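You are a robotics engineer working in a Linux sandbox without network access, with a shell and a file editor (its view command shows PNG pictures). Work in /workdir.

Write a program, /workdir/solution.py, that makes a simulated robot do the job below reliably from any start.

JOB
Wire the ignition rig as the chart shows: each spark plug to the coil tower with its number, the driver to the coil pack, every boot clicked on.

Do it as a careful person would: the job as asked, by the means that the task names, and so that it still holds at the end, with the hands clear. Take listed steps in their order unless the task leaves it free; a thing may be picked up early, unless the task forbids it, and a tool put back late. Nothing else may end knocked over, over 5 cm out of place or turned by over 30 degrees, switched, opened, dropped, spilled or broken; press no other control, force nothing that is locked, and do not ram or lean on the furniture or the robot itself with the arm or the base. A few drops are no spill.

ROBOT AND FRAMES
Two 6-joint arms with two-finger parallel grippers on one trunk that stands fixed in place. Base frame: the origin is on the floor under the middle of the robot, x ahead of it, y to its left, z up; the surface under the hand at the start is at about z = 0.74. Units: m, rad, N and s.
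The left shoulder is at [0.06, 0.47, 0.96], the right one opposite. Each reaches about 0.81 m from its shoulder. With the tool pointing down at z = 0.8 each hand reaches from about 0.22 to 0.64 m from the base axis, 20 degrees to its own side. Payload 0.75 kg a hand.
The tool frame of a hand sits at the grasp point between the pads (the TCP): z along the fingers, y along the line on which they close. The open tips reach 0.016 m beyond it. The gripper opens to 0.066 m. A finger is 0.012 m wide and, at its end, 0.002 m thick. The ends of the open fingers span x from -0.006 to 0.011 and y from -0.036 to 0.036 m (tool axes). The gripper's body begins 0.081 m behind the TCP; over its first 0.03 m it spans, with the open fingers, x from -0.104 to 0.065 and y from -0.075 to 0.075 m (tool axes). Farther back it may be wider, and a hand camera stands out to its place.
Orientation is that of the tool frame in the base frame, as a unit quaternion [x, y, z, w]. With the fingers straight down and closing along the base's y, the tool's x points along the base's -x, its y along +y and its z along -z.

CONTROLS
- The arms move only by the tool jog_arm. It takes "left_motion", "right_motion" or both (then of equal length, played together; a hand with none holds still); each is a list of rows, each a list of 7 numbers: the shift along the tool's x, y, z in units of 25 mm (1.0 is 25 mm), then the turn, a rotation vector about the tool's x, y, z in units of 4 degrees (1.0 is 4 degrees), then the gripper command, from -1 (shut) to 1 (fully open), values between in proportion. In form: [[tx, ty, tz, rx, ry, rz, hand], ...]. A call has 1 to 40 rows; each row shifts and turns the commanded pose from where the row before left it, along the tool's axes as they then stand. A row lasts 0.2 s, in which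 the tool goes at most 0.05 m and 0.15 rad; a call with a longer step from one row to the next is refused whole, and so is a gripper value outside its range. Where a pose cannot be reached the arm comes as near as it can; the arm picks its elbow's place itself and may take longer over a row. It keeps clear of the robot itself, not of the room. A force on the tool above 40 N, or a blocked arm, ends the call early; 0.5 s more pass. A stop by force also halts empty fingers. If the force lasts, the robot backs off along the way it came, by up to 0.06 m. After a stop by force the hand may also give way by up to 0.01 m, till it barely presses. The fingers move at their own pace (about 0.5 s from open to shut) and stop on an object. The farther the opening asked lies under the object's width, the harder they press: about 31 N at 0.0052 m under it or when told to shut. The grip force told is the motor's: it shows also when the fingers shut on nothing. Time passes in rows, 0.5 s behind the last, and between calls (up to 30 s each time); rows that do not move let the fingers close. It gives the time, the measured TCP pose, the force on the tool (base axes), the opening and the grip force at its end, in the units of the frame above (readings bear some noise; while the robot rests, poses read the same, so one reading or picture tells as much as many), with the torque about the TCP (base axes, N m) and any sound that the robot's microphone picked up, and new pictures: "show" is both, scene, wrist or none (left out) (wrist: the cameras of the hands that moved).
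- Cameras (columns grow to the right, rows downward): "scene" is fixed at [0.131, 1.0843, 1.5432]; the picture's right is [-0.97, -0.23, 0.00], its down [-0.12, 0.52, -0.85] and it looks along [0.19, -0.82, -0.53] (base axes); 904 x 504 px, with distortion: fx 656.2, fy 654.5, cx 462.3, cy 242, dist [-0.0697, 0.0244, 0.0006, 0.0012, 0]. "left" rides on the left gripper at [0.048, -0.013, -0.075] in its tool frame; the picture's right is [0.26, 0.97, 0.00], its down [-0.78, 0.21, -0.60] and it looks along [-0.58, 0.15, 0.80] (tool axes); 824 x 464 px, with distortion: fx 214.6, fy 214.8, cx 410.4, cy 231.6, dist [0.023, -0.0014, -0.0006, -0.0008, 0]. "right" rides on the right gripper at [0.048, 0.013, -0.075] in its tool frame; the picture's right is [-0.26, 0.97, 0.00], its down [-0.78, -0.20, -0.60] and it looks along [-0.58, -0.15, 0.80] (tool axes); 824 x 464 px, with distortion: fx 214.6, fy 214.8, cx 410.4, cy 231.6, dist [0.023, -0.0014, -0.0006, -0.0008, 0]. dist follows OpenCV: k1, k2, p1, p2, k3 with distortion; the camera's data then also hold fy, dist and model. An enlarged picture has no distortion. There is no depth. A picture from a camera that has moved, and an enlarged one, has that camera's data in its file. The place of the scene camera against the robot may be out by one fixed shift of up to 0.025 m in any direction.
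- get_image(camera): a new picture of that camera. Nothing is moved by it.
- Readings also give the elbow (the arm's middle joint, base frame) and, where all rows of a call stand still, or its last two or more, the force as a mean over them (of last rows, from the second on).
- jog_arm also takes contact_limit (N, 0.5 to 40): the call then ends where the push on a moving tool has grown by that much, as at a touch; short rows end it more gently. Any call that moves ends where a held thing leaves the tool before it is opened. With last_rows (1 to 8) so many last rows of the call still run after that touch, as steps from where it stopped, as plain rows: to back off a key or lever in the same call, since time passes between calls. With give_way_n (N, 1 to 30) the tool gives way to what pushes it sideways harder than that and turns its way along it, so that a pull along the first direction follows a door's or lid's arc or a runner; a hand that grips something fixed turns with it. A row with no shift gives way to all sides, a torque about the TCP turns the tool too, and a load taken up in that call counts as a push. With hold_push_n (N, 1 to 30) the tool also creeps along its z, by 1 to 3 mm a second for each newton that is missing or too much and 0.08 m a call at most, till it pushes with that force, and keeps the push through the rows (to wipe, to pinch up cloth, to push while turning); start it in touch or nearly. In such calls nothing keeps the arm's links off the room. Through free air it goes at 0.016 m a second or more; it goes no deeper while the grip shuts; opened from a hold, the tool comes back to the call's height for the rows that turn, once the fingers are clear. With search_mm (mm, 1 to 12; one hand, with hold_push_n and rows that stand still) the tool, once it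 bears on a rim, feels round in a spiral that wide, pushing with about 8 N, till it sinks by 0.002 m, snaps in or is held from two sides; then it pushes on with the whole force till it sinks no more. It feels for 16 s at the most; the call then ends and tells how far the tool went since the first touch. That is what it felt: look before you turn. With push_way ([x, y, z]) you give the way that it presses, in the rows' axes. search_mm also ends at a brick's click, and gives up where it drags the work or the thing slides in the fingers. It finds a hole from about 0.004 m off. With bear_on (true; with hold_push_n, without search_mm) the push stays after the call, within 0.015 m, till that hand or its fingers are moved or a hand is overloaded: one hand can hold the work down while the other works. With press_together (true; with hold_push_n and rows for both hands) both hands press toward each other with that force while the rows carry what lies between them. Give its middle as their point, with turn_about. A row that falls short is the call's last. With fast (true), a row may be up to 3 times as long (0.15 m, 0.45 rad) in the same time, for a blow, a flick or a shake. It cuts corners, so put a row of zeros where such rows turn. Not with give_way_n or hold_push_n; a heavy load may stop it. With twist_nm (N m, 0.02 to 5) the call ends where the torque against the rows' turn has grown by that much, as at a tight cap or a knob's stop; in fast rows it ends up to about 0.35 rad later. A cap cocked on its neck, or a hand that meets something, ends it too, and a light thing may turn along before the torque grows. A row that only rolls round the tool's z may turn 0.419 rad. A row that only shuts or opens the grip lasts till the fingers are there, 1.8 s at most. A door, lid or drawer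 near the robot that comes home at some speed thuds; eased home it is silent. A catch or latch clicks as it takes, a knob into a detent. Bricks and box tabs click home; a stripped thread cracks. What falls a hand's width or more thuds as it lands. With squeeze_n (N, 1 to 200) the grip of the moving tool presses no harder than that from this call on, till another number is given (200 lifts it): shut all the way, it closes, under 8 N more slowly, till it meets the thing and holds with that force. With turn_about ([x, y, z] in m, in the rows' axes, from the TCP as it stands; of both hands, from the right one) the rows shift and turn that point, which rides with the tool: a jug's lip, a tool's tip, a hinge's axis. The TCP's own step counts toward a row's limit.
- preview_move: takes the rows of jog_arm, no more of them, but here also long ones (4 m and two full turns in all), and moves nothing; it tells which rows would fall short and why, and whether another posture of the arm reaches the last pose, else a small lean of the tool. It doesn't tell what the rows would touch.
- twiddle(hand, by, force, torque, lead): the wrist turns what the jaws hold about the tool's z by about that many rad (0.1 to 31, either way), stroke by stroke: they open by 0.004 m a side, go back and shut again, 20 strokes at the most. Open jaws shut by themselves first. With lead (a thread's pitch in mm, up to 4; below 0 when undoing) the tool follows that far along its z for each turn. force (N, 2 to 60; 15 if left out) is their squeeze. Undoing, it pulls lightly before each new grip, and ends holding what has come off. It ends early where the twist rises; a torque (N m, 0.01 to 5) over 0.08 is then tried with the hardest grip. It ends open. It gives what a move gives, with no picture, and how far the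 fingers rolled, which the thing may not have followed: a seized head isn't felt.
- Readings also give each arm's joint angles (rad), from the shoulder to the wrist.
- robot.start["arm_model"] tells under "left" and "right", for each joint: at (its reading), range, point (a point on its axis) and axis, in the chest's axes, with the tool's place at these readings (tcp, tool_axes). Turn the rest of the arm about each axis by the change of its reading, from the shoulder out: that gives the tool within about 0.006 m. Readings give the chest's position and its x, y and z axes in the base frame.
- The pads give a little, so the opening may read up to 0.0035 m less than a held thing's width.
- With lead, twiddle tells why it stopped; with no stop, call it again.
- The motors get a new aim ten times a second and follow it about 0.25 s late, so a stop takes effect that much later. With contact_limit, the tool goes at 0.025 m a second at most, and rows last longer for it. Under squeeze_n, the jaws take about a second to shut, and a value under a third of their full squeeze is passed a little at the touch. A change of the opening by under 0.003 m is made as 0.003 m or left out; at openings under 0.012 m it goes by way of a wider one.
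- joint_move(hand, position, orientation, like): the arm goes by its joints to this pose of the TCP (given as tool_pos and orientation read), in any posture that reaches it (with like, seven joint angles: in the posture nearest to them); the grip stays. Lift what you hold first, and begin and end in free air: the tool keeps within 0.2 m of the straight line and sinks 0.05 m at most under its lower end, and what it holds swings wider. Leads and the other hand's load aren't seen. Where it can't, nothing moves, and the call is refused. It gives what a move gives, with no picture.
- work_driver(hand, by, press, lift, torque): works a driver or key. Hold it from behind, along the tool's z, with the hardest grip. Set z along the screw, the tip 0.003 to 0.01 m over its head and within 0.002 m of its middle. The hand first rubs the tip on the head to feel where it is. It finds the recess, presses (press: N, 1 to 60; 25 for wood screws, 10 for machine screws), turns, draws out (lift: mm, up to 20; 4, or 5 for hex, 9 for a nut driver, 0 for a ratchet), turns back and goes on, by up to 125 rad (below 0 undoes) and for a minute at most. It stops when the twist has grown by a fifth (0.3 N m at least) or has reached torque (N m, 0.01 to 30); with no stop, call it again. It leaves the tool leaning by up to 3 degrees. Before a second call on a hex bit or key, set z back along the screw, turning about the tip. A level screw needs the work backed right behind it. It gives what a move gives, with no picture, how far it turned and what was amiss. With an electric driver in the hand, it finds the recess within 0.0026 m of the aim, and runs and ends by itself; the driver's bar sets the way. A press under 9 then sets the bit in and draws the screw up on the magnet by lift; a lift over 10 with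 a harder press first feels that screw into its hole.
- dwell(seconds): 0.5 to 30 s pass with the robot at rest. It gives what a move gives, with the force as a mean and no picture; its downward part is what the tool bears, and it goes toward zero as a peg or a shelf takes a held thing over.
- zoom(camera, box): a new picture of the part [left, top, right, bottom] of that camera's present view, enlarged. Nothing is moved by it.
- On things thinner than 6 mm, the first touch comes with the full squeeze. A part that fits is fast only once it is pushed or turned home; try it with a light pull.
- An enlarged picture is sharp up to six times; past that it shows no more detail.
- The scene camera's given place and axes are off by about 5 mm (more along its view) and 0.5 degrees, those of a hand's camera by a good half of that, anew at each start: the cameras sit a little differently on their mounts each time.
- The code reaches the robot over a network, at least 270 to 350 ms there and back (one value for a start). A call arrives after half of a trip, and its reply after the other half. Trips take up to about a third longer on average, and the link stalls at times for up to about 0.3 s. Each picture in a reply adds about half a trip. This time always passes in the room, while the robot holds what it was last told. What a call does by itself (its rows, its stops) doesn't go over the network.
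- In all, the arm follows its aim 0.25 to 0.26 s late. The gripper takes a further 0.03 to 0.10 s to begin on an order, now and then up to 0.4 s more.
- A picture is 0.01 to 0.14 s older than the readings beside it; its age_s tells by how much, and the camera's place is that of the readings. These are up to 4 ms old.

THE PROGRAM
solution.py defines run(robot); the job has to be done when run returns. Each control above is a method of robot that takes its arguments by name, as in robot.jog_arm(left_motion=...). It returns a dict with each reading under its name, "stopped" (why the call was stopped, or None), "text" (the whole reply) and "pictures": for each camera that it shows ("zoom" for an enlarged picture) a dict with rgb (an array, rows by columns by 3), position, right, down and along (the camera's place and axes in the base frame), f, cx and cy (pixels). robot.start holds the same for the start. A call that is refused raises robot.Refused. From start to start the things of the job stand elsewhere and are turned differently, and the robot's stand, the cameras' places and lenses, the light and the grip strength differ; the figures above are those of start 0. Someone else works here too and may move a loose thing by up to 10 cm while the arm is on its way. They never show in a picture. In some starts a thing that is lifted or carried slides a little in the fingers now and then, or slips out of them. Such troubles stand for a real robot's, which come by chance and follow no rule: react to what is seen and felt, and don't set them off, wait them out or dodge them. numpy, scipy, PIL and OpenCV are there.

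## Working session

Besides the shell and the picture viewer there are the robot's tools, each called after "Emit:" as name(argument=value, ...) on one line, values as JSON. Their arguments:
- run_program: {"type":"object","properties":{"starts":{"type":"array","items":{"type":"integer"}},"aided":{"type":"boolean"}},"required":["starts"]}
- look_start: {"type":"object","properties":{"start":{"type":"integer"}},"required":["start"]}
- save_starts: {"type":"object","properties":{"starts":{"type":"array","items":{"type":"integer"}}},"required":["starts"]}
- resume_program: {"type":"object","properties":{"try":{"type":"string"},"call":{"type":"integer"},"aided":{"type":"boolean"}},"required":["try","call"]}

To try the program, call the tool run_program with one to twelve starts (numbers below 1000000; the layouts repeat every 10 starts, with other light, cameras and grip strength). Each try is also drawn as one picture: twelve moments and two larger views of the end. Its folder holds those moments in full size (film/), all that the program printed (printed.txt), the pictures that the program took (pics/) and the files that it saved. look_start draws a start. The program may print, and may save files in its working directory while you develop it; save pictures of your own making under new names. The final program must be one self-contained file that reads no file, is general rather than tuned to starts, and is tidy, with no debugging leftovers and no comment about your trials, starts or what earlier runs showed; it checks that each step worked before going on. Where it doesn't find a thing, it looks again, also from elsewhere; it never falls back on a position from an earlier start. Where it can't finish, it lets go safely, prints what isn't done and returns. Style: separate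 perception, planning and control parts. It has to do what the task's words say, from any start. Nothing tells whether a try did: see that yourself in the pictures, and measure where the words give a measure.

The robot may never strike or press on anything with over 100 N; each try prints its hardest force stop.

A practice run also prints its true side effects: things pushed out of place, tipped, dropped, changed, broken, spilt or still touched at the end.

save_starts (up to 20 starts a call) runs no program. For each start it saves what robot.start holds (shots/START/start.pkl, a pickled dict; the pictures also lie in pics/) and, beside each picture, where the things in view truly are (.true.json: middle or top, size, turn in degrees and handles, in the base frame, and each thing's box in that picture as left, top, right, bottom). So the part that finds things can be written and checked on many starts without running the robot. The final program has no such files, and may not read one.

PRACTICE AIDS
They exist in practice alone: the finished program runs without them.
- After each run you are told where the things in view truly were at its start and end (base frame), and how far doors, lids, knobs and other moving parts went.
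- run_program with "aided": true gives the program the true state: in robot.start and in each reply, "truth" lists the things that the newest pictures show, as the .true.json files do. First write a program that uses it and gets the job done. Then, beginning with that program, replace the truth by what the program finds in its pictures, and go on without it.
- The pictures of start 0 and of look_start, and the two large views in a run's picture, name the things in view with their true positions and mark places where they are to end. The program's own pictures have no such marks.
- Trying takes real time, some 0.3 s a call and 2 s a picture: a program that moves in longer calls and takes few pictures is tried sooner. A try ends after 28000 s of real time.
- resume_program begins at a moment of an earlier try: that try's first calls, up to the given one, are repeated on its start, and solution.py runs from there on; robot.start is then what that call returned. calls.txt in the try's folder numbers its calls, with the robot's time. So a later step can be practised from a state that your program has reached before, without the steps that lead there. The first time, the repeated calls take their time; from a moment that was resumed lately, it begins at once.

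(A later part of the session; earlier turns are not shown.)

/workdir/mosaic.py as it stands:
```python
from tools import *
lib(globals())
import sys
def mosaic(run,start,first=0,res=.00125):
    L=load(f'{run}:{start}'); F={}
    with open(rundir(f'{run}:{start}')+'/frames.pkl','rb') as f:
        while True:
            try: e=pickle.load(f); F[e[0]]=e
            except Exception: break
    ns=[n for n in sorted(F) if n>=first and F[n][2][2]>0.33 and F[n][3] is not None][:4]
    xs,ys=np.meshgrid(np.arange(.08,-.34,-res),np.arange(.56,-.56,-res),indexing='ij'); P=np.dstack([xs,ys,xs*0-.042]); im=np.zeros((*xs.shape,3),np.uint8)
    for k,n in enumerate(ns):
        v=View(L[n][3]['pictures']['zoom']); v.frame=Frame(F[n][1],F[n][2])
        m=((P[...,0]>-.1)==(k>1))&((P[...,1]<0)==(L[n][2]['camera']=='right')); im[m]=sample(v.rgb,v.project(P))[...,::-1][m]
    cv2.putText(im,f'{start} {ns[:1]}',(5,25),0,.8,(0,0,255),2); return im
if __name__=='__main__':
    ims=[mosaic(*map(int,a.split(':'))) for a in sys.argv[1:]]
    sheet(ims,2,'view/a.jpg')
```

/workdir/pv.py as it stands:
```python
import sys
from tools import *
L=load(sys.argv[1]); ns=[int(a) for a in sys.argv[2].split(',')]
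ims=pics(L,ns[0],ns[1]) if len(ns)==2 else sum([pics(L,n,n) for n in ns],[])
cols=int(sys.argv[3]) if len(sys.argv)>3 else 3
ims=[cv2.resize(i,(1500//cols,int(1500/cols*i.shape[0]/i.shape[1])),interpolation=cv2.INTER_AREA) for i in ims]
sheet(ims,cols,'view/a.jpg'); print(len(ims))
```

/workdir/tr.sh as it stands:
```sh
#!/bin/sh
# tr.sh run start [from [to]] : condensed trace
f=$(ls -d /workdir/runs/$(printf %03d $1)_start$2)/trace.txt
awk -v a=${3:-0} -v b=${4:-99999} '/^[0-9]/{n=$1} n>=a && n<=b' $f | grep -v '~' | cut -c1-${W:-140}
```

Emit:
run_program(starts=[30,31,32,33,34,35,36,37,38,39], aided=true)

```text
start 30: the program ran to its end; ended at 818 s after 593 calls; force stops 1, the hardest at 40 N; side effects: none; picture: runs/014_start30/film.png
truly, at the start (base frame, m): blue lead middle [0.249, -0.032, 0.745]; blue lead boot middle [0.271, 0.24, 0.749], turned -4.0 degrees; blue lead boot middle [0.228, -0.304, 0.749], turned 175.0 degrees; blue lead middle [0.386, -0.098, 0.745]; blue lead boot middle [0.432, 0.171, 0.75], turned 176.0 degrees; blue lead boot middle [0.351, -0.369, 0.749], turned -6.0 degrees; blue lead middle [0.372, 0.071, 0.745]; blue lead boot middle [0.391, 0.344, 0.749], turned -4.0 degrees; blue lead boot middle [0.353, -0.201, 0.749], turned 176.0 degrees; blue lead middle [0.426, 0.074, 0.745]; blue lead boot middle [0.435, 0.347, 0.749], turned -2.0 degrees; blue lead boot middle [0.413, -0.199, 0.749], turned 171.0 degrees; yellow lead middle [0.445, -0.148, 0.746]; yellow lead boot middle [0.442, 0.015, 0.751], turned -179.0 degrees; yellow lead boot middle [0.449, -0.311, 0.751], turned -179.0 degrees
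truly, at the end (base frame, m): blue lead middle [0.366, 0.146, 0.772]; blue lead boot middle [0.487, 0.3, 0.791], turned 69.0 degrees; blue lead boot middle [0.487, -0.01, 0.792], turned -91.0 degrees; blue lead middle [0.349, 0.016, 0.766]; blue lead boot middle [0.487, 0.09, 0.792], turned 88.0 degrees; blue lead boot middle [0.487, -0.052, 0.792], turned -91.0 degrees; blue lead middle [0.381, 0.045, 0.767]; blue lead boot middle [0.487, 0.229, 0.793], turned 107.0 degrees; blue lead boot middle [0.487, -0.136, 0.792], turned -93.0 degrees; blue lead middle [0.36, 0.033, 0.765]; blue lead boot middle [0.487, 0.16, 0.792], turned 80.0 degrees; blue lead boot middle [0.487, -0.094, 0.792], turned -92.0 degrees; yellow lead middle [0.403, -0.25, 0.781]; yellow lead boot middle [0.487, -0.184, 0.792], turned -82.0 degrees; yellow lead boot middle [0.487, -0.31, 0.792], turned -107.0 degrees
The rig is wired: all ten boots clicked on and were seen to sit home.

start 31: the program ran to its end; ended at 846 s after 595 calls; force stops 0; side effects: none; picture: runs/014_start31/film.png
truly, at the start (base frame, m): blue lead middle [0.27, 0.099, 0.745]; blue lead boot middle [0.282, 0.372, 0.749], turned -2.0 degrees; blue lead boot middle [0.258, -0.173, 0.749], turned 177.0 degrees; blue lead middle [0.302, -0.012, 0.745]; blue lead boot middle [0.327, 0.26, 0.749], turned -6.0 degrees; blue lead boot middle [0.276, -0.284, 0.749], turned 175.0 degrees; blue lead middle [0.378, 0.135, 0.745]; blue lead boot middle [0.414, 0.406, 0.749], turned -10.0 degrees; blue lead boot middle [0.353, -0.137, 0.749], turned 173.0 degrees; blue lead middle [0.394, -0.022, 0.745]; blue lead boot middle [0.436, 0.247, 0.749], turned -12.0 degrees; blue lead boot middle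 [0.369, -0.294, 0.749], turned 175.0 degrees; yellow lead middle [0.467, -0.155, 0.746]; yellow lead boot middle [0.464, 0.008, 0.751], turned -179.0 degrees; yellow lead boot middle [0.47, -0.318, 0.751], turned -179.0 degrees
truly, at the end (base frame, m): blue lead middle [0.365, 0.196, 0.772]; blue lead boot middle [0.487, 0.35, 0.792], turned 89.0 degrees; blue lead boot middle [0.486, 0.04, 0.791], turned -98.0 degrees; blue lead middle [0.357, 0.081, 0.768]; blue lead boot middle [0.487, 0.21, 0.792], turned 88.0 degrees; blue lead boot middle [0.487, -0.044, 0.792], turned -91.0 degrees; blue lead middle [0.381, 0.097, 0.766]; blue lead boot middle [0.487, 0.28, 0.792], turned 91.0 degrees; blue lead boot middle [0.487, -0.086, 0.792], turned -92.0 degrees; blue lead middle [0.353, 0.072, 0.763]; blue lead boot middle [0.487, 0.14, 0.792], turned 69.0 degrees; blue lead boot middle [0.487, -0.003, 0.792], turned -91.0 degrees; yellow lead middle [0.403, -0.199, 0.781]; yellow lead boot middle [0.487, -0.134, 0.792], turned -84.0 degrees; yellow lead boot middle [0.487, -0.26, 0.792], turned -96.0 degrees
The rig is wired: all ten boots clicked on and were seen to sit home.

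start 32: the program ran to its end; ended at 808 s after 597 calls; force stops 0; side effects: none; picture: runs/014_start32/film.png
truly, at the start (base frame, m): blue lead middle [0.265, -0.033, 0.745]; blue lead boot middle [0.264, 0.24, 0.749], turned 0.0 degrees; blue lead boot middle [0.267, -0.306, 0.749], turned 180.0 degrees; blue lead middle [0.314, 0.089, 0.745]; blue lead boot middle [0.319, 0.362, 0.749], turned -1.0 degrees; blue lead boot middle [0.308, -0.184, 0.749], turned 179.0 degrees; blue lead middle [0.347, 0.017, 0.745]; blue lead boot middle [0.347, 0.289, 0.749], turned 0.0 degrees; blue lead boot middle [0.347, -0.257, 0.749], turned -180.0 degrees; blue lead middle [0.466, 0.098, 0.745]; blue lead boot middle [0.467, 0.372, 0.749], turned 0.0 degrees; blue lead boot middle [0.466, -0.174, 0.749], turned 180.0 degrees; yellow lead middle [0.438, -0.143, 0.746]; yellow lead boot middle [0.442, 0.019, 0.751], turned 179.0 degrees; yellow lead boot middle [0.434, -0.307, 0.751], turned 179.0 degrees
truly, at the end (base frame, m): blue lead middle [0.365, 0.145, 0.775]; blue lead boot middle [0.487, 0.3, 0.792], turned 85.0 degrees; blue lead boot middle [0.487, -0.01, 0.792], turned 114.0 degrees; blue lead middle [0.356, 0.037, 0.769]; blue lead boot middle [0.487, 0.16, 0.792], turned 88.0 degrees; blue lead boot middle [0.487, -0.094, 0.792], turned -121.0 degrees; blue lead middle [0.381, 0.046, 0.767]; blue lead boot middle [0.487, 0.23, 0.792], turned 89.0 degrees; blue lead boot middle [0.487, -0.136, 0.792], turned -92.0 degrees; blue lead middle [0.353, 0.017, 0.767]; blue lead boot middle [0.487, 0.09, 0.792], turned 87.0 degrees; blue lead boot middle [0.487, -0.052, 0.792], turned 94.0 degrees; yellow lead middle [0.403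, -0.25, 0.781]; yellow lead boot middle [0.487, -0.184, 0.792], turned -89.0 degrees; yellow lead boot middle [0.487, -0.31, 0.792], turned -91.0 degrees
The rig is wired: all ten boots clicked on and were seen to sit home.

start 33: the program ran to its end; ended at 820 s after 598 calls; force stops 0; side effects: none; picture: runs/014_start33/film.png
truly, at the start (base frame, m): blue lead middle [0.384, -0.051, 0.745]; blue lead boot middle [0.418, 0.221, 0.749], turned -6.0 degrees; blue lead boot middle [0.353, -0.322, 0.749], turned 173.0 degrees; blue lead middle [0.287, -0.001, 0.745]; blue lead boot middle [0.307, 0.271, 0.749], turned -5.0 degrees; blue lead boot middle [0.265, -0.273, 0.749], turned 176.0 degrees; blue lead middle [0.331, 0.103, 0.745]; blue lead boot middle [0.318, 0.375, 0.749], turned 6.0 degrees; blue lead boot middle [0.314, -0.169, 0.749], turned 172.0 degrees; blue lead middle [0.415, 0.037, 0.745]; blue lead boot middle [0.443, 0.309, 0.749], turned -6.0 degrees; blue lead boot middle [0.386, -0.234, 0.749], turned 173.0 degrees; yellow lead middle [0.455, -0.047, 0.746]; yellow lead boot middle [0.432, 0.114, 0.751], turned -173.0 degrees; yellow lead boot middle [0.478, -0.209, 0.751], turned -172.0 degrees
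truly, at the end (base frame, m): blue lead middle [0.359, 0.084, 0.766]; blue lead boot middle [0.487, 0.21, 0.792], turned 89.0 degrees; blue lead boot middle [0.487, -0.044, 0.792], turned -94.0 degrees; blue lead middle [0.364, 0.195, 0.776]; blue lead boot middle [0.486, 0.349, 0.793], turned 101.0 degrees; blue lead boot middle [0.487, 0.04, 0.791], turned -98.0 degrees; blue lead middle [0.35, 0.073, 0.767]; blue lead boot middle [0.487, 0.14, 0.792], turned 87.0 degrees; blue lead boot middle [0.487, -0.002, 0.792], turned -91.0 degrees; blue lead middle [0.382, 0.099, 0.767]; blue lead boot middle [0.487, 0.28, 0.792], turned 90.0 degrees; blue lead boot middle [0.487, -0.086, 0.792], turned -117.0 degrees; yellow lead middle [0.403, -0.2, 0.781]; yellow lead boot middle [0.487, -0.134, 0.792], turned -90.0 degrees; yellow lead boot middle [0.487, -0.26, 0.792], turned -94.0 degrees
The rig is wired: all ten boots clicked on and were seen to sit home.

start 34: the program ran to its end; ended at 1112 s after 734 calls; force stops 2, the hardest at 40 N; side effects: none; picture: runs/014_start34/film.png
truly, at the start (base frame, m): blue lead middle [0.313, -0.002, 0.745]; blue lead boot middle [0.31, 0.272, 0.749], turned 1.0 degrees; blue lead boot middle [0.316, -0.274, 0.749], turned -180.0 degrees; blue lead middle [0.371, 0.026, 0.745]; blue lead boot middle [0.346, 0.298, 0.749], turned 5.0 degrees; blue lead boot middle [0.394, -0.246, 0.749], turned -175.0 degrees; blue lead middle [0.461, 0.2, 0.745]; blue lead boot middle [0.392, 0.464, 0.749], turned 15.0 degrees; blue lead boot middle [0.53, -0.064, 0.749], turned 15.0 degrees; blue lead middle [0.464, -0.08, 0.745]; blue lead boot middle [0.44, 0.192, 0.749], turned 5.0 degrees; blue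 lead boot middle [0.489, -0.352, 0.749], turned -175.0 degrees; yellow lead middle [0.54, -0.068, 0.752]; yellow lead boot middle [0.547, 0.095, 0.751], turned 172.0 degrees; yellow lead boot middle [0.549, -0.23, 0.751], turned 8.0 degrees
truly, at the end (base frame, m): blue lead middle [0.435, 0.125, 0.774]; blue lead boot middle [0.535, 0.28, 0.792], turned 82.0 degrees; blue lead boot middle [0.535, -0.083, 0.792], turned -100.0 degrees; blue lead middle [0.428, 0.135, 0.767]; blue lead boot middle [0.535, 0.212, 0.79], turned 31.0 degrees; blue lead boot middle [0.535, -0.042, 0.792], turned -97.0 degrees; blue lead middle [0.415, 0.102, 0.767]; blue lead boot middle [0.536, 0.141, 0.792], turned -122.0 degrees; blue lead middle [0.423, 0.182, 0.771]; blue lead boot middle [0.537, 0.35, 0.792], turned 90.0 degrees; blue lead boot middle [0.537, 0.04, 0.792], turned -91.0 degrees; yellow lead middle [0.452, -0.199, 0.794]; yellow lead boot middle [0.537, -0.134, 0.792], turned 89.0 degrees; yellow lead boot middle [0.536, -0.26, 0.793], turned 79.0 degrees
Trying again: a blue boot lies out of reach.
Trying again: a move was cut short: stopped in row 15 (left hand): the force on the tool passed its limit at 40 N (the readings are from after the stop); the commanded pose is now the measured one.
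Trying again: a move was cut short: stopped in row 6 (left hand): the force on the tool passed its limit at 40 N (the readings are from after the stop); the commanded pose is now the measured one.
Trying again: a blue boot is no longer where it was.
The rig is wired: all ten boots clicked on and were seen to sit home.

start 35: the program ran to its end; ended at 873 s after 602 calls; force stops 0; side effects: none; picture: runs/014_start35/film.png
truly, at the start (base frame, m): blue lead middle [0.264, 0.061, 0.745]; blue lead boot middle [0.276, 0.334, 0.749], turned -2.0 degrees; blue lead boot middle [0.252, -0.211, 0.749], turned 170.0 degrees; blue lead middle [0.307, -0.05, 0.745]; blue lead boot middle [0.297, 0.223, 0.749], turned 2.0 degrees; blue lead boot middle [0.315, -0.323, 0.749], turned -178.0 degrees; blue lead middle [0.381, 0.111, 0.747]; blue lead boot middle [0.45, 0.373, 0.749], turned -2.0 degrees; blue lead boot middle [0.261, -0.132, 0.757], turned 65.0 degrees; blue lead middle [0.351, 0.044, 0.745]; blue lead boot middle [0.332, 0.315, 0.749], turned 0.0 degrees; blue lead boot middle [0.419, -0.218, 0.749], turned -159.0 degrees; yellow lead middle [0.456, -0.056, 0.746]; yellow lead boot middle [0.451, 0.107, 0.751], turned -179.0 degrees; yellow lead boot middle [0.459, -0.219, 0.751], turned -179.0 degrees
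truly, at the end (base frame, m): blue lead middle [0.365, 0.196, 0.774]; blue lead boot middle [0.487, 0.35, 0.792], turned 88.0 degrees; blue lead boot middle [0.487, 0.04, 0.791], turned -99.0 degrees; blue lead middle [0.356, 0.082, 0.77]; blue lead boot middle [0.487, 0.21, 0.792], turned 85.0 degrees; blue lead boot middle [0.487, -0.044, 0.792], turned -93.0 degrees; blue lead middle [0.351, 0.076, 0.765]; blue lead boot middle [0.487, 0.14, 0.792], turned 81.0 degrees; blue lead boot middle [0.487, -0.002, 0.792], turned -91.0 degrees; blue lead middle [0.381, 0.098, 0.767]; blue lead boot middle [0.487, 0.28, 0.792], turned 86.0 degrees; blue lead boot middle [0.487, -0.086, 0.792], turned -94.0 degrees; yellow lead middle [0.403, -0.2, 0.78]; yellow lead boot middle [0.487, -0.134, 0.792], turned -81.0 degrees; yellow lead boot middle [0.487, -0.26, 0.792], turned -94.0 degrees
The rig is wired: all ten boots clicked on and were seen to sit home.

start 36: the program ran to its end; ended at 828 s after 588 calls; force stops 0; side effects: none; picture: runs/014_start36/film.png
truly, at the start (base frame, m): blue lead middle [0.294, 0.009, 0.745]; blue lead boot middle [0.293, 0.283, 0.749], turned 0.0 degrees; blue lead boot middle [0.295, -0.263, 0.749], turned 180.0 degrees; blue lead middle [0.342, -0.071, 0.745]; blue lead boot middle [0.335, 0.202, 0.749], turned 1.0 degrees; blue lead boot middle [0.348, -0.344, 0.749], turned -179.0 degrees; blue lead middle [0.478, -0.038, 0.745]; blue lead boot middle [0.5, 0.234, 0.749], turned -5.0 degrees; blue lead boot middle [0.466, -0.311, 0.749], turned 179.0 degrees; blue lead middle [0.401, 0.049, 0.745]; blue lead boot middle [0.381, 0.321, 0.749], turned 6.0 degrees; blue lead boot middle [0.392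, -0.223, 0.749], turned 170.0 degrees; yellow lead middle [0.522, -0.136, 0.746]; yellow lead boot middle [0.521, -0.299, 0.751], turned -180.0 degrees
truly, at the end (base frame, m): blue lead middle [0.432, 0.102, 0.776]; blue lead boot middle [0.537, 0.28, 0.792], turned 90.0 degrees; blue lead boot middle [0.537, -0.086, 0.792], turned -95.0 degrees; blue lead middle [0.416, 0.113, 0.766]; blue lead boot middle [0.537, 0.21, 0.792], turned 86.0 degrees; blue lead boot middle [0.536, -0.043, 0.791], turned -100.0 degrees; blue lead middle [0.416, 0.111, 0.766]; blue lead boot middle [0.537, 0.141, 0.792], turned 85.0 degrees; blue lead boot middle [0.536, -0.002, 0.791], turned -97.0 degrees; blue lead middle [0.417, 0.186, 0.765]; blue lead boot middle [0.537, 0.35, 0.792], turned 89.0 degrees; blue lead boot middle [0.536, 0.041, 0.79], turned -107.0 degrees; yellow lead middle [0.453, -0.199, 0.781]; yellow lead boot middle [0.537, -0.134, 0.792], turned 87.0 degrees; yellow lead boot middle [0.537, -0.26, 0.792], turned -98.0 degrees
The rig is wired: all ten boots clicked on and were seen to sit home.

start 37: the program ran to its end; ended at 1019 s after 680 calls; force stops 1, the hardest at 40 N; side effects: none; picture: runs/014_start37/film.png
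truly, at the start (base frame, m): blue lead middle [0.299, -0.158, 0.745]; blue lead boot middle [0.29, 0.115, 0.749], turned 2.0 degrees; blue lead boot middle [0.309, -0.431, 0.749], turned -178.0 degrees; blue lead middle [0.373, -0.154, 0.745]; blue lead boot middle [0.374, 0.12, 0.749], turned 0.0 degrees; blue lead boot middle [0.374, -0.427, 0.749], turned -177.0 degrees; blue lead middle [0.442, 0.065, 0.747]; blue lead boot middle [0.438, 0.331, 0.749], turned -11.0 degrees; blue lead boot middle [0.529, -0.188, 0.751], turned -98.0 degrees; blue lead middle [0.47, -0.071, 0.745]; blue lead boot middle [0.465, 0.201, 0.749], turned -4.0 degrees; blue lead boot middle [0.521, -0.337, 0.749], turned -162.0 degrees; yellow lead middle [0.496, -0.099, 0.746]; yellow lead boot middle [0.481, 0.063, 0.751], turned -179.0 degrees; yellow lead boot middle [0.517, -0.261, 0.751], turned -171.0 degrees
truly, at the end (base frame, m): blue lead middle [0.408, -0.019, 0.771]; blue lead boot middle [0.537, 0.11, 0.792], turned -86.0 degrees; blue lead boot middle [0.537, -0.144, 0.792], turned 126.0 degrees; blue lead middle [0.414, 0.094, 0.774]; blue lead boot middle [0.537, 0.25, 0.792], turned -88.0 degrees; blue lead boot middle [0.537, -0.06, 0.792], turned -154.0 degrees; blue lead middle [0.4, -0.024, 0.765]; blue lead boot middle [0.536, 0.041, 0.791], turned -85.0 degrees; blue lead boot middle [0.537, -0.102, 0.792], turned -101.0 degrees; blue lead middle [0.431, -0.003, 0.768]; blue lead boot middle [0.537, 0.179, 0.792], turned 91.0 degrees; blue lead boot middle [0.537, -0.186, 0.792], turned 91.0 degrees; yellow lead middle [0.453, -0.3, 0.781]; yellow lead boot middle [0.537, -0.234, 0.792], turned -89.0 degrees; yellow lead boot middle [0.537, -0.36,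 0.792], turned 108.0 degrees
Trying again: a blue boot lies out of reach.
Trying again: the boot slipped in the left hand.
The rig is wired: all ten boots clicked on and were seen to sit home.

start 38: the program ran to its end; ended at 859 s after 620 calls; force stops 0; side effects: none; picture: runs/014_start38/film.png
truly, at the start (base frame, m): blue lead middle [0.256, 0.061, 0.745]; blue lead boot middle [0.258, 0.335, 0.749], turned 0.0 degrees; blue lead boot middle [0.255, -0.211, 0.749], turned 179.0 degrees; blue lead middle [0.41, -0.194, 0.745]; blue lead boot middle [0.436, 0.078, 0.751], turned -173.0 degrees; blue lead boot middle [0.388, -0.466, 0.749], turned 174.0 degrees; blue lead middle [0.351, 0.006, 0.745]; blue lead boot middle [0.328, 0.277, 0.749], turned 5.0 degrees; blue lead boot middle [0.374, -0.267, 0.749], turned -175.0 degrees; blue lead middle [0.437, 0.003, 0.745]; blue lead boot middle [0.402, 0.273, 0.749], turned 3.0 degrees; blue lead boot middle [0.481, -0.266, 0.749], turned -174.0 degrees; yellow lead middle [0.472, -0.133, 0.759]; yellow lead boot middle [0.506, 0.019, 0.802], turned 38.0 degrees; yellow lead boot middle [0.448, -0.292, 0.751], turned 168.0 degrees
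truly, at the end (base frame, m): blue lead middle [0.383, 0.009, 0.778]; blue lead boot middle [0.487, 0.18, 0.792], turned 89.0 degrees; blue lead boot middle [0.487, -0.186, 0.792], turned -93.0 degrees; blue lead middle [0.358, 0.01, 0.771]; blue lead boot middle [0.487, 0.04, 0.792], turned 84.0 degrees; blue lead boot middle [0.487, -0.102, 0.792], turned 126.0 degrees; blue lead middle [0.371, 0.074, 0.768]; blue lead boot middle [0.487, 0.25, 0.792], turned 90.0 degrees; blue lead boot middle [0.487, -0.06, 0.792], turned -137.0 degrees; blue lead middle [0.364, -0.005, 0.765]; blue lead boot middle [0.487, 0.11, 0.792], turned -88.0 degrees; blue lead boot middle [0.486, -0.143, 0.792], turned -97.0 degrees; yellow lead middle [0.404, -0.304, 0.782]; yellow lead boot middle [0.487, -0.234, 0.792], turned -90.0 degrees; yellow lead boot middle [0.487, -0.36, 0.792], turned -91.0 degrees
The rig is wired: all ten boots clicked on and were seen to sit home.

start 39: the program ran to its end; ended at 831 s after 593 calls; force stops 0; side effects: none; picture: runs/014_start39/film.png
truly, at the start (base frame, m): blue lead middle [0.248, 0.078, 0.745]; blue lead boot middle [0.243, 0.351, 0.749], turned 1.0 degrees; blue lead boot middle [0.254, -0.195, 0.749], turned -179.0 degrees; blue lead middle [0.298, 0.081, 0.745]; blue lead boot middle [0.299, 0.354, 0.749], turned 0.0 degrees; blue lead boot middle [0.297, -0.192, 0.749], turned 180.0 degrees; blue lead middle [0.343, 0.071, 0.745]; blue lead boot middle [0.347, 0.344, 0.749], turned -1.0 degrees; blue lead boot middle [0.34, -0.202, 0.749], turned 179.0 degrees; blue lead middle [0.413, 0.078, 0.745]; blue lead boot middle [0.444, 0.349, 0.749], turned -6.0 degrees; blue lead boot middle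 [0.383, -0.194, 0.749], turned 173.0 degrees; yellow lead middle [0.473, -0.046, 0.746]; yellow lead boot middle [0.46, 0.116, 0.751], turned -175.0 degrees; yellow lead boot middle [0.486, -0.209, 0.751], turned -175.0 degrees
truly, at the end (base frame, m): blue lead middle [0.379, 0.098, 0.777]; blue lead boot middle [0.487, 0.28, 0.792], turned -87.0 degrees; blue lead boot middle [0.487, -0.086, 0.792], turned -92.0 degrees; blue lead middle [0.365, 0.196, 0.771]; blue lead boot middle [0.486, 0.35, 0.791], turned 76.0 degrees; blue lead boot middle [0.486, 0.04, 0.791], turned -101.0 degrees; blue lead middle [0.358, 0.085, 0.768]; blue lead boot middle [0.487, 0.21, 0.791], turned 70.0 degrees; blue lead boot middle [0.487, -0.044, 0.792], turned -92.0 degrees; blue lead middle [0.352, 0.069, 0.763]; blue lead boot middle [0.487, 0.14, 0.792], turned 74.0 degrees; blue lead boot middle [0.487, -0.002, 0.792], turned -92.0 degrees; yellow lead middle [0.403, -0.199, 0.782]; yellow lead boot middle [0.487, -0.134, 0.792], turned -104.0 degrees; yellow lead boot middle [0.487, -0.26, 0.792], turned -97.0 degrees
The rig is wired: all ten boots clicked on and were seen to sit home.
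```

```bash
cd /workdir; cp -r src old14; for s in 30 31 32 33 35 36 38 39; do echo == $s; grep -E 'FAILED|STOP|NOCLICK|BIGLAG|shift|hoist|check_post|False' runs/014_start$s/trace.txt | cut -c1-170; done; W=130 ./tr.sh 14 34 | grep -v '^          <' | grep -vE 'sight_rig -> True|survey ->|seating_roll|look_at_boot|see_post (left|right)|HEARD' | cut -c1-130 | head -150
```

```text
== 30
453    send -> STOP [15.8 -0.4  0.4] [ 0.3 -0. ] [ -6.4 -10.   -0.1] [0. 0. 0. 0. 0. 0.] 0.6 stopped in row 1 (right hand): the force on the tool passed its limit at 40 N
== 31
== 32
== 33
399    sight_rig -> False [0. 0. 0. 0. 0. 0.] 14
427     sight_rig -> False [0. 0. 0. 0. 0. 0.] 14
461   send -> BIGLAG right [  3.9 -60.6  -3.   -2.9  -1.8   3.6] [ 1.   0.9  0.8 -0.5  1.   1.2] [ 2.4  3.5 -6.5]
== 35
== 36
== 38
159    shift <b [ -10.1 -228.2  -40.8] [ 10 -56   0] 0.95> right None 0.0220
== 39
31  begin_plug_lead [[0 4] [1 7] [2 6] [3 5]]
37   take left <b [-157.7  446.   -40.8] [-14  56   0] 0.99>
37    grasp left <b [-157.7  446.   -40.8] [-14  56   0] 0.99> .. [] 0.0220
37     choose_grip -> [G(30,0,0.0,16,0) 0.0000]
39     choose_grip -> [G(30,0,0.0,16,0) 0.0000]
46    grasp -> <b [-152.9  443.8  -41.6] [-14  55  -1] 0.99>
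47    feel_and_see_held -> True <b [-15.7  -1.8  19.6] [-50  -1  28] 0.88> w=0.0177
47   take_other_end left
51    tug left
56    follower [<b [ -51.7 -415.4  -40.8] [  7 -57   0] 0.98> <b [-226.6 -338.5  -40.8] [  1 -57   0] 0.88> <b [-146.2 -309.9  -40
56    follower -> <b [-19.1 -93.  -40.8] [ 13 -56   0] 0.96>
56    take right <b [-19.1 -93.  -40.8] [ 13 -56   0] 0.96>
56     grasp right <b [-19.1 -93.  -40.8] [ 13 -56   0] 0.96> .. [] 0.0220
56      choose_grip -> [None inf]
56     grasp -> None
56     shift <b [-19.1 -93.  -40.8] [ 13 -56   0] 0.96> right None 0.0220
56      grasp right <b [-19.1 -93.  -40.8] [ 13 -56   0] 0.96> .. [] 0.0220
56       choose_grip -> [G(0,-24,180,16,0) 2.1114]
58       choose_grip -> [G(0,-24,180,16,2) 2.0011]
65      grasp -> <b [-19.8 -93.1 -41.8] [ 13 -56   1] 1.00>
65      lay_down right left
71      lay_down -> <b [-111.4 -187.2  -40.8] [ -5 -57   0] 1.00>
71     grasp right <b [-111.4 -187.2  -40.8] [ -5 -57   0] 1.00> .. [] 0.0350
71      choose_grip -> [G(24,8,0.0,16,0) 0.7994]
73      choose_grip -> [G(24,8,0.0,16,0) 0.6835]
80     grasp -> <b [-115.4 -190.7  -41.5] [-12 -56  -4] 0.92>
81     feel_and_see_held -> True <b [-15.9   0.5  19.9] [-53   0  22] 0.84> w=0.0174
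81   next_pair -> [3 5]
81   carry 3 5
84   seat left 3
86    feel_and_see_held -> True <b [-16.2  -1.2  17.9] [-52   1  24] 0.84> w=0.0177
91    feel_and_see_held -> True <b [-16.4  -1.2  18. ] [-52   1  24] 0.81> w=0.0177
111    PUSH 3 click steps 13 depth 17.0 push 14 reading 34 off 0.9 after [16.8 -0.  -0.5]
116    see_post -> <b [ 15.2 100.1   0.9] [57  0  1] 0.95>
118  finish_lead 5 3
118   seat right 5
120    feel_and_see_held -> True <b [-15.4   0.4  19.1] [-52  -1  23] 0.79> w=0.0174
125    feel_and_see_held -> True <b [-15.7   0.3  19.4] [-53  -1  23] 0.75> w=0.0174
145    PUSH 5 click steps 13 depth 16.4 push 15 reading 37 off 1.3 after [16.3  0.2  0.3]
150    see_post -> <b [ 15.1 -42.2   1.3] [57  0  0] 0.98>
152  begin_plug_lead [[0 4] [1 7] [2 6]]
158   take left <b [-200.8  280.6  -40.8] [-5 57  0] 0.96>
158    grasp left <b [-200.8  280.6  -40.8] [-5 57  0] 0.96> .. [] 0.0220
158     choose_grip -> [G(30,0,0.0,16,0) 0.0000]
160     choose_grip -> [G(30,0,0.0,16,0) 0.0000]
167    grasp -> <b [-196.   277.8  -41.6] [-5 57 -1] 0.99>
168    feel_and_see_held -> True <b [-15.4  -1.4  18.1] [-50   0  29] 0.87> w=0.0177
168   take_other_end left
172    tug left
177    follower [<b [ -43.9 -468.8  -40.8] [  9 -57   0] 0.98> <b [-226.9 -338.8  -40.8] [  1 -57   0] 0.87> <b [-146.5 -310.9  -4
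177    follower -> <b [-149.9 -273.9  -40.8] [  5 -57   0] 0.88>
177    take right <b [-149.9 -273.9  -40.8] [  5 -57   0] 0.88>
177     grasp right <b [-149.9 -273.9  -40.8] [  5 -57   0] 0.88> .. [] 0.0220
177      choose_grip -> [G(30,0,0.0,16,0) 0.0040]
179      choose_grip -> [G(30,0,0.0,16,0) 0.0032]
186     grasp -> <b [-150.5 -271.5  -41.3] [  5 -57  -1] 0.95>
187     feel_and_see_held -> True <b [-14.5   0.4  18.4] [-50   0  27] 0.82> w=0.0177
187   next_pair -> [2 6]
187   carry 2 6
190   seat left 2
192    feel_and_see_held -> True <b [-15.4  -1.1  17.9] [-50   1  28] 0.88> w=0.0177
197    feel_and_see_held -> True <b [-15.6  -1.1  18.2] [-50   1  28] 0.83> w=0.0177
219    PUSH 2 click steps 15 depth 17.8 push 17 reading 31 off 1.3 after [17.7 -0.1 -0.5]
224    see_post -> <b [ 15.4 169.8   0.6] [57  0  0] 0.99>
226  finish_lead 6 2
226   seat right 6
228    feel_and_see_held -> True <b [-14.    0.5  17.6] [-50  -1  28] 0.83> w=0.0177
233    feel_and_see_held -> True <b [-14.3   0.4  17.8] [-50  -1  28] 0.75> w=0.0177
256    PUSH 6 click steps 16 depth 15.9 push 17 reading 32 off 1.3 after [15.7  0.3 -0.1]
261    see_post -> <b [ 14.7 -84.2   1.2] [57  0  0] 0.97>
263  begin_plug_lead [[0 4] [1 7]]
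269   take left <b [-234.5  254.1  -40.8] [ 0 57  0] 0.93>
269    grasp left <b [-234.5  254.1  -40.8] [ 0 57  0] 0.93> .. [] 0.0220
269     choose_grip -> [G(30,0,0.0,16,0) 0.0000]
271     choose_grip -> [G(30,0,0.0,16,0) 0.0000]
279    grasp -> <b [-230.5  251.   -41.7] [-1 57 -1] 1.00>
280    feel_and_see_held -> True <b [-14.1  -1.5  18.4] [-50   0  28] 0.88> w=0.0177
280   take_other_end left
284    tug left
289    follower [<b [ -43.8 -468.7  -40.8] [  8 -57   0] 0.98> <b [-226.6 -338.   -40.8] [  2 -57   0] 0.96>] [<b [ -43.3 -468.7  
289    follower -> <b [-226.  -305.2  -40.8] [  4 -57   0] 0.81>
289    take right <b [-226.  -305.2  -40.8] [  4 -57   0] 0.81>
289     grasp right <b [-226.  -305.2  -40.8] [  4 -57   0] 0.81> .. [] 0.0220
289      choose_grip -> [G(30,0,0.0,16,0) 0.0000]
291      choose_grip -> [G(30,0,0.0,16,0) 0.0000]
298     grasp -> <b [-227.8 -301.8  -41. ] [  3 -57  -1] 0.96>
299     feel_and_see_held -> True <b [-14.    0.4  19.2] [-50  -1  28] 0.82> w=0.0177
299   next_pair -> [1 7]
299   carry 1 7
302   seat left 1
304    feel_and_see_held -> True <b [-14.   -1.2  18.2] [-50   1  28] 0.86> w=0.0177
309    feel_and_see_held -> True <b [-14.3  -1.2  18.4] [-50   0  28] 0.86> w=0.0177
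329    PUSH 1 click steps 13 depth 18.9 push 19 reading 31 off 1.0 after [18.6  0.1 -0.2]
334    see_post -> <b [ 15.3 239.9   0.7] [57  1  0] 0.97>
336  finish_lead 7 1
336   seat right 7
338    feel_and_see_held -> True <b [-13.9   0.3  18.8] [-50  -1  28] 0.84> w=0.0177
343    feel_and_see_held -> True <b [-14.3   0.3  19.1] [-50  -1  27] 0.73> w=0.0177
366    PUSH 7 click steps 16 depth 17.0 push 18 reading 32 off 1.5 after [17.1  0.2 -0.4]
371    see_post -> <b [  14.5 -126.     1.2] [57  0  0] 0.99>
373  begin_plug_lead [[0 4]]
379   take left <b [ 27.4 118.7 -18.1] [57  0  2] 0.85>
379    grasp left <b [ 27.4 118.7 -18.1] [57  0  2] 0.85> .. [] 0.0220
379     choose_grip -> [None inf]
379    grasp -> None
379    shift <b [ 27.4 118.7 -18.1] [57  0  2] 0.85> left None 0.0220
379     grasp left <b [ 27.4 118.7 -18.1] [57  0  2] 0.85> .. [] 0.0220
379      choose_grip -> [None inf]
379     grasp -> None
380     grasp right <b [ 27.4 118.7 -18.1] [57  0  2] 0.85> .. [] 0.0220
380      choose_grip -> [None inf]
380     grasp -> None
380     FAILED a blue boot lies out of reach
380  recover
384  begin_plug_lead [[0 4]]
390   take left <b [-116.7  119.6  -40.8] [-7 57  0] 0.79>
390    grasp left <b [-116.7  119.6  -40.8] [-7 57  0] 0.79> .. [] 0.0220
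390     choose_grip -> [G(24,-8,0.0,16,0) 0.5403]
392     choose_grip -> [G(24,-8,0.0,16,0) 0.5296]
400    grasp -> <b [-113.5  118.2  -41.9] [-7 57 -1] 0.79>
401    feel_and_see_held -> True <b [-22.6  -3.2  29.8] [-52  -4  23] 0.69> w=0.0189
403    grasp left <b [-113.5  118.2  -41.9] [-7 57 -1] 0.79> .. [G(24,-8,0.0,16,0)] 0.0350
403     choose_grip -> [G(24,0,0.0,16,0) 0.6234]
406     choose_grip -> [G(30,-15,0.0,16,-2) 0.9759]
415    grasp -> <b [-112.9  126.3  -42.2] [-5 57  0] 0.78>
416    feel_and_see_held -> True <b [-32.2  -1.6  42.7] [-49  -4  29] 0.50> w=0.0171
418    shift <b [-112.9  126.3  -42.2] [-5 57  0] 0.78> left None 0.0350
418     grasp left <b [-112.9  126.3  -42.2] [-5 57  0] 0.78> .. [G(24,-8,0.0,16,0) G(30,-15,0.0,16,-2)] 0.0350
418      choose_grip -> [G(0,0,0,16,0) 0.0020]
421      choose_grip -> [G(0,0,0,16,0) 0.0000]
428     grasp -> <b [-105.4  131.5  -41.5] [-3 57 -2] 0.80>
428     lay_down left None
429      send -> STOP stopped in row 15 (left hand): the force on the tool passed its limit at 40 N (the readings are from after t
430      FAILED a move was cut short: stopped in row 15 (left hand): the force on the tool passed its limit at 40 N (the readings 
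430  recover
432   feel_and_see_held -> True <b [-17.   -1.2   5.7] [-57   1   0] 0.68> w=0.0177
432   put_away left
432    lay_down left .. None
433     send -> STOP stopped in row 6 (left hand): the force on the tool passed its limit at 40 N (the readings are from after the
434     FAILED a move was cut short: stopped in row 6 (left hand): the force on the tool passed its limit at 40 N (the readings ar
434  recover
436   feel_and_see_held -> True <b [-16.8  -1.1   6.4] [-57   1   1] 0.64> w=0.0177
436   put_away left
436    lay_down left .. None
438     send -> BIGLAG left [-65.5  23.3  18.2 -45.7  22.7 -12.5] [ 0.4  0.5  1.9 -0.1  0.6  2. ] [  3.8 -28.3   9.8]
441    lay_down -> <b [-85.3 306.5 -40.8] [-2 57  0] 1.00>
444  begin_plug_lead [[0 4]]
450   take left <b [-96.4 260.8 -40.8] [ 1 57  0] 0.74>
450    grasp left <b [-96.4 260.8 -40.8] [ 1 57  0] 0.74> .. [G(24,-8,0.0,16,0) G(30,-15,0.0,16,-2) G(0,0,0,16,0)] 0.0220
450     choose_grip -> [G(30,0,0.0,16,0) 0.8000]
```

View /workdir/runs/014_start34/film.png

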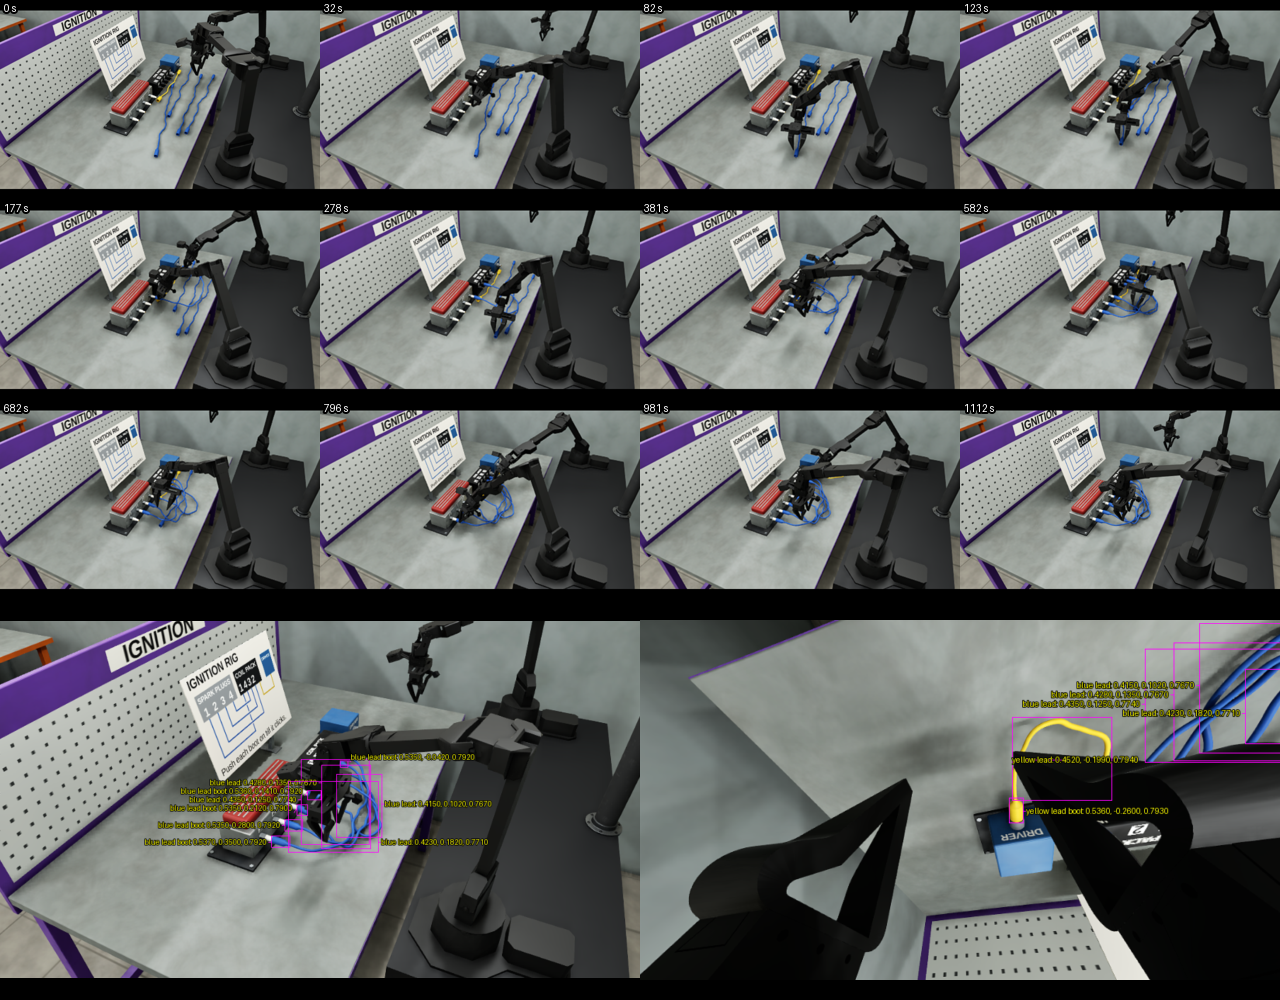

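```bash
cd /workdir && python mosaic.py 14:34:152 14:34:263 14:34:373 14:34:444 14:34:722 && cp view/a.jpg view/b.jpg && python pv.py 14:34 390,437 3; W=130 ./tr.sh 14 34 450 | grep -vE 'sight_rig -> True|seating_roll|look_at_boot|see_post (left|right)|HEARD|feel_and_see_held -> True|^          <.* [0-9]$' | cut -c1-130 | head -90;  ./tr.sh 14 34 720 | tail -12
```

```text
11
450   survey -> 
          <b [-96.4 260.8 -40.8] [ 1 57  0] 0.74> None
          <y [  5.8  77.4 -38.7] [ 4 57  0] 0.87> None
          <y [   8.4 -293.7  -38.7] [  7 -57   0] 0.84> None
          <b [ -68.9 -330.7  -40.8] [  9 -57   0] 0.93> None
450   take left <b [-96.4 260.8 -40.8] [ 1 57  0] 0.74>
450    grasp left <b [-96.4 260.8 -40.8] [ 1 57  0] 0.74> .. [G(24,-8,0.0,16,0) G(30,-15,0.0,16,-2) G(0,0,0,16,0)] 0.0220
450     choose_grip -> [G(30,0,0.0,16,0) 0.8000]
452      FAILED a blue boot is no longer where it was
452  recover
456  begin_plug_lead [[0 4]]
462   survey -> 
          <b [-96.7 260.9 -40.8] [ 1 57  0] 0.70> None
          <y [  5.3  77.3 -38.7] [ 6 57  0] 0.89> None
          <b [ 32.5 -65.  -40.7] [57 -6  0] 0.64> None
          <y [   8.4 -293.6  -38.7] [  7 -57   0] 0.96> None
          <b [ -68.8 -330.6  -40.8] [  9 -57   0] 0.97> None
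462   check_post 2
466    see_post -> <b [ 13.6 169.5   1. ] [57 -9 -1] 1.00>
468   take right <b [ -68.8 -330.6  -40.8] [  9 -57   0] 0.97>
468    grasp right <b [ -68.8 -330.6  -40.8] [  9 -57   0] 0.97> .. [G(24,-8,0.0,16,0) G(30,-15,0.0,16,-2) G(0,0,0,16,0)] 0.0220
468     choose_grip -> [G(30,8,0.0,16,0) 0.1288]
470     choose_grip -> [G(30,8,0.0,16,0) 0.1290]
478    grasp -> <b [ -70.2 -328.8  -41.8] [  7 -57  -1] 0.92>
479   take_other_end right
483    survey -> 
          <b [-96.6 262.  -40.8] [ 1 57  0] 0.74> None
          <y [  5.4  76.6 -38.7] [ 7 57  0] 0.85> None
483    tug right
488    survey -> 
          <b [-96.9 224.8 -40.8] [-1 57  0] 0.62> None
          <y [  5.4  76.9 -38.7] [ 7 57  0] 0.82> None
488    follower [<b [-96.6 262.  -40.8] [ 1 57  0] 0.74>] [<b [-96.9 224.8 -40.8] [-1 57  0] 0.62>] <b [ -68.4 -364.9  -27.2] [  8
488    follower -> <b [-96.9 224.8 -40.8] [-1 57  0] 0.62>
488    take left <b [-96.9 224.8 -40.8] [-1 57  0] 0.62>
488     grasp left <b [-96.9 224.8 -40.8] [-1 57  0] 0.62> .. [] 0.0220
488      choose_grip -> [G(30,-8,0.0,16,0) 0.1292]
490      choose_grip -> [G(30,-8,0.0,16,0) 0.1482]
498     grasp -> <b [-93.5 221.1 -42.1] [ 0 57  0] 0.79>
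499   next_pair -> [0 4]
499   carry 0 4
502   seat left 0
530    PUSH 0 click steps 14 depth 16.0 push 17 reading 33 off 1.0 after [15.8  0.5 -0.5]
535    see_post -> <b [ 16.  309.8   0.5] [57  0  0] 0.96>
537  finish_lead 4 0
537   seat right 4
563    PUSH 4 click steps 12 depth 15.1 push 15 reading 30 off 1.0 after [15.3 -0.  -0.1]
568    see_post -> <b [14.9 -0.5  1. ] [57  0  0] 0.96>
570  begin_driver_lead
576   survey -> 
          <y [  4.9  77.4 -38.7] [ 5 57  0] 0.90> None
          <y [   8.5 -293.3  -38.7] [  7 -57   0] 0.95> None
576   check_post 2
580    see_post -> <b [ 13.5 169.9   1.3] [57 -6  5] 0.97>
583   draw_driver_lead <y [   8.5 -293.3  -38.7] [  7 -57   0] 0.95> 0.3500
583    grasp right <y [   8.5 -293.3  -38.7] [  7 -57   0] 0.95> .. []
583     choose_grip -> [G(18,24,0,28,0) 1.4901]
585     choose_grip -> [G(0,24,0,34,0) 1.2514]
592    grasp -> <y [   6.5 -293.2  -38.8] [  4 -57   4] 0.83>
592    lay_down right ..
597    lay_down -> <y [ -56.  -546.5  -38.7] [ -3 -57   0] 1.00>
597  begin_driver_lead
603   survey -> 
          <b [ 31.3 -61.1 -40.8] [57  3  0] 0.68> None
          <y [ -28.7 -178.7  -38.7] [ 8 57  0] 0.97> None
          <y [ -54.7 -548.4  -38.7] [ -2 -57   0] 0.90> None
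603   check_post 2
607    see_post -> <b [ 13.6 169.8   1.3] [57 -6  4] 0.97>
609   check_post 6
613    see_post -> <b [ 13.1 -84.8   1.3] [57 -8 -1] 0.97>
616   take right <y [ -28.7 -178.7  -38.7] [ 8 57  0] 0.97>
616    grasp right <y [ -28.7 -178.7  -38.7] [ 8 57  0] 0.97> .. [] 0.0220
616     choose_grip -> [G(30,-8,0.0,16,0) 0.2299]
618     choose_grip -> [G(30,-8,0.0,16,0) 0.2729]
625    grasp -> <y [ -31.9 -175.6  -36.1] [ 5 57  6] 0.93>
626   seat right 8
653    PUSH 8 click steps 12 depth 16.3 push 14 reading 31 off 1.3 after [16.2  0.4 -0.4]
658    see_post -> <y [  15.1 -173.9    0.9] [57  0  0] 0.94>
660  finish_lead 9 8
666   survey -> 
          <y [-143.4 -418.   -38.7] [  7 -57   0] 0.92> None
666   check_post 2
670    see_post -> <b [ 13.5 169.7   1.4] [57 -6  5] 0.98>
672   newcomer [] [<y [-143.4 -418.   -38.7] [  7 -57   0] 0.92>]
672   newcomer -> <y [-143.4 -418.   -38.7] [  7 -57   0] 0.92>
673   take right <y [-143.4 -418.   -38.7] [  7 -57   0] 0.92>
673    grasp right <y [-143.4 -418.   -38.7] [  7 -57   0] 0.92> .. [] 0.0220
673     choose_grip -> [G(30,0,0.0,16,0) 0.0000]
675     choose_grip -> [G(30,0,0.0,16,0) 0.0000]
682    grasp -> <y [-144.7 -417.6  -39.7] [  7 -57   0] 0.87>
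          <b [ 12.5 169.4   0. ] [57 -5  2] 0.87> 2
          <b [13.8 99.5  0. ] [57 -3  0] 0.89> 3
          <b [15.4 -0.5  0. ] [57  0  1] 0.88> 4
          <b [ 14.7 -42.5   0. ] [57  1  1] 0.88> 5
          <b [ 12.9 -85.2   0. ] [57 -9 -3] 0.88> 6
          <b [  13.  -127.4    0. ] [ 56 -10   0] 0.88> 7
          <y [  17.4 -174.6    0. ] [57  0  1] 0.90> 8
          <y [  17.1 -300.8   -0. ] [57  1 -1] 0.89> 9
726  check_post 2
728   see_post left 2
729    sight_rig -> True [-0.2 -0.3 -0.  -0.4 -3.1  0.9] 16
730   see_post -> <b [ 13.5 169.8   1.3] [57 -6  5] 0.96>
```

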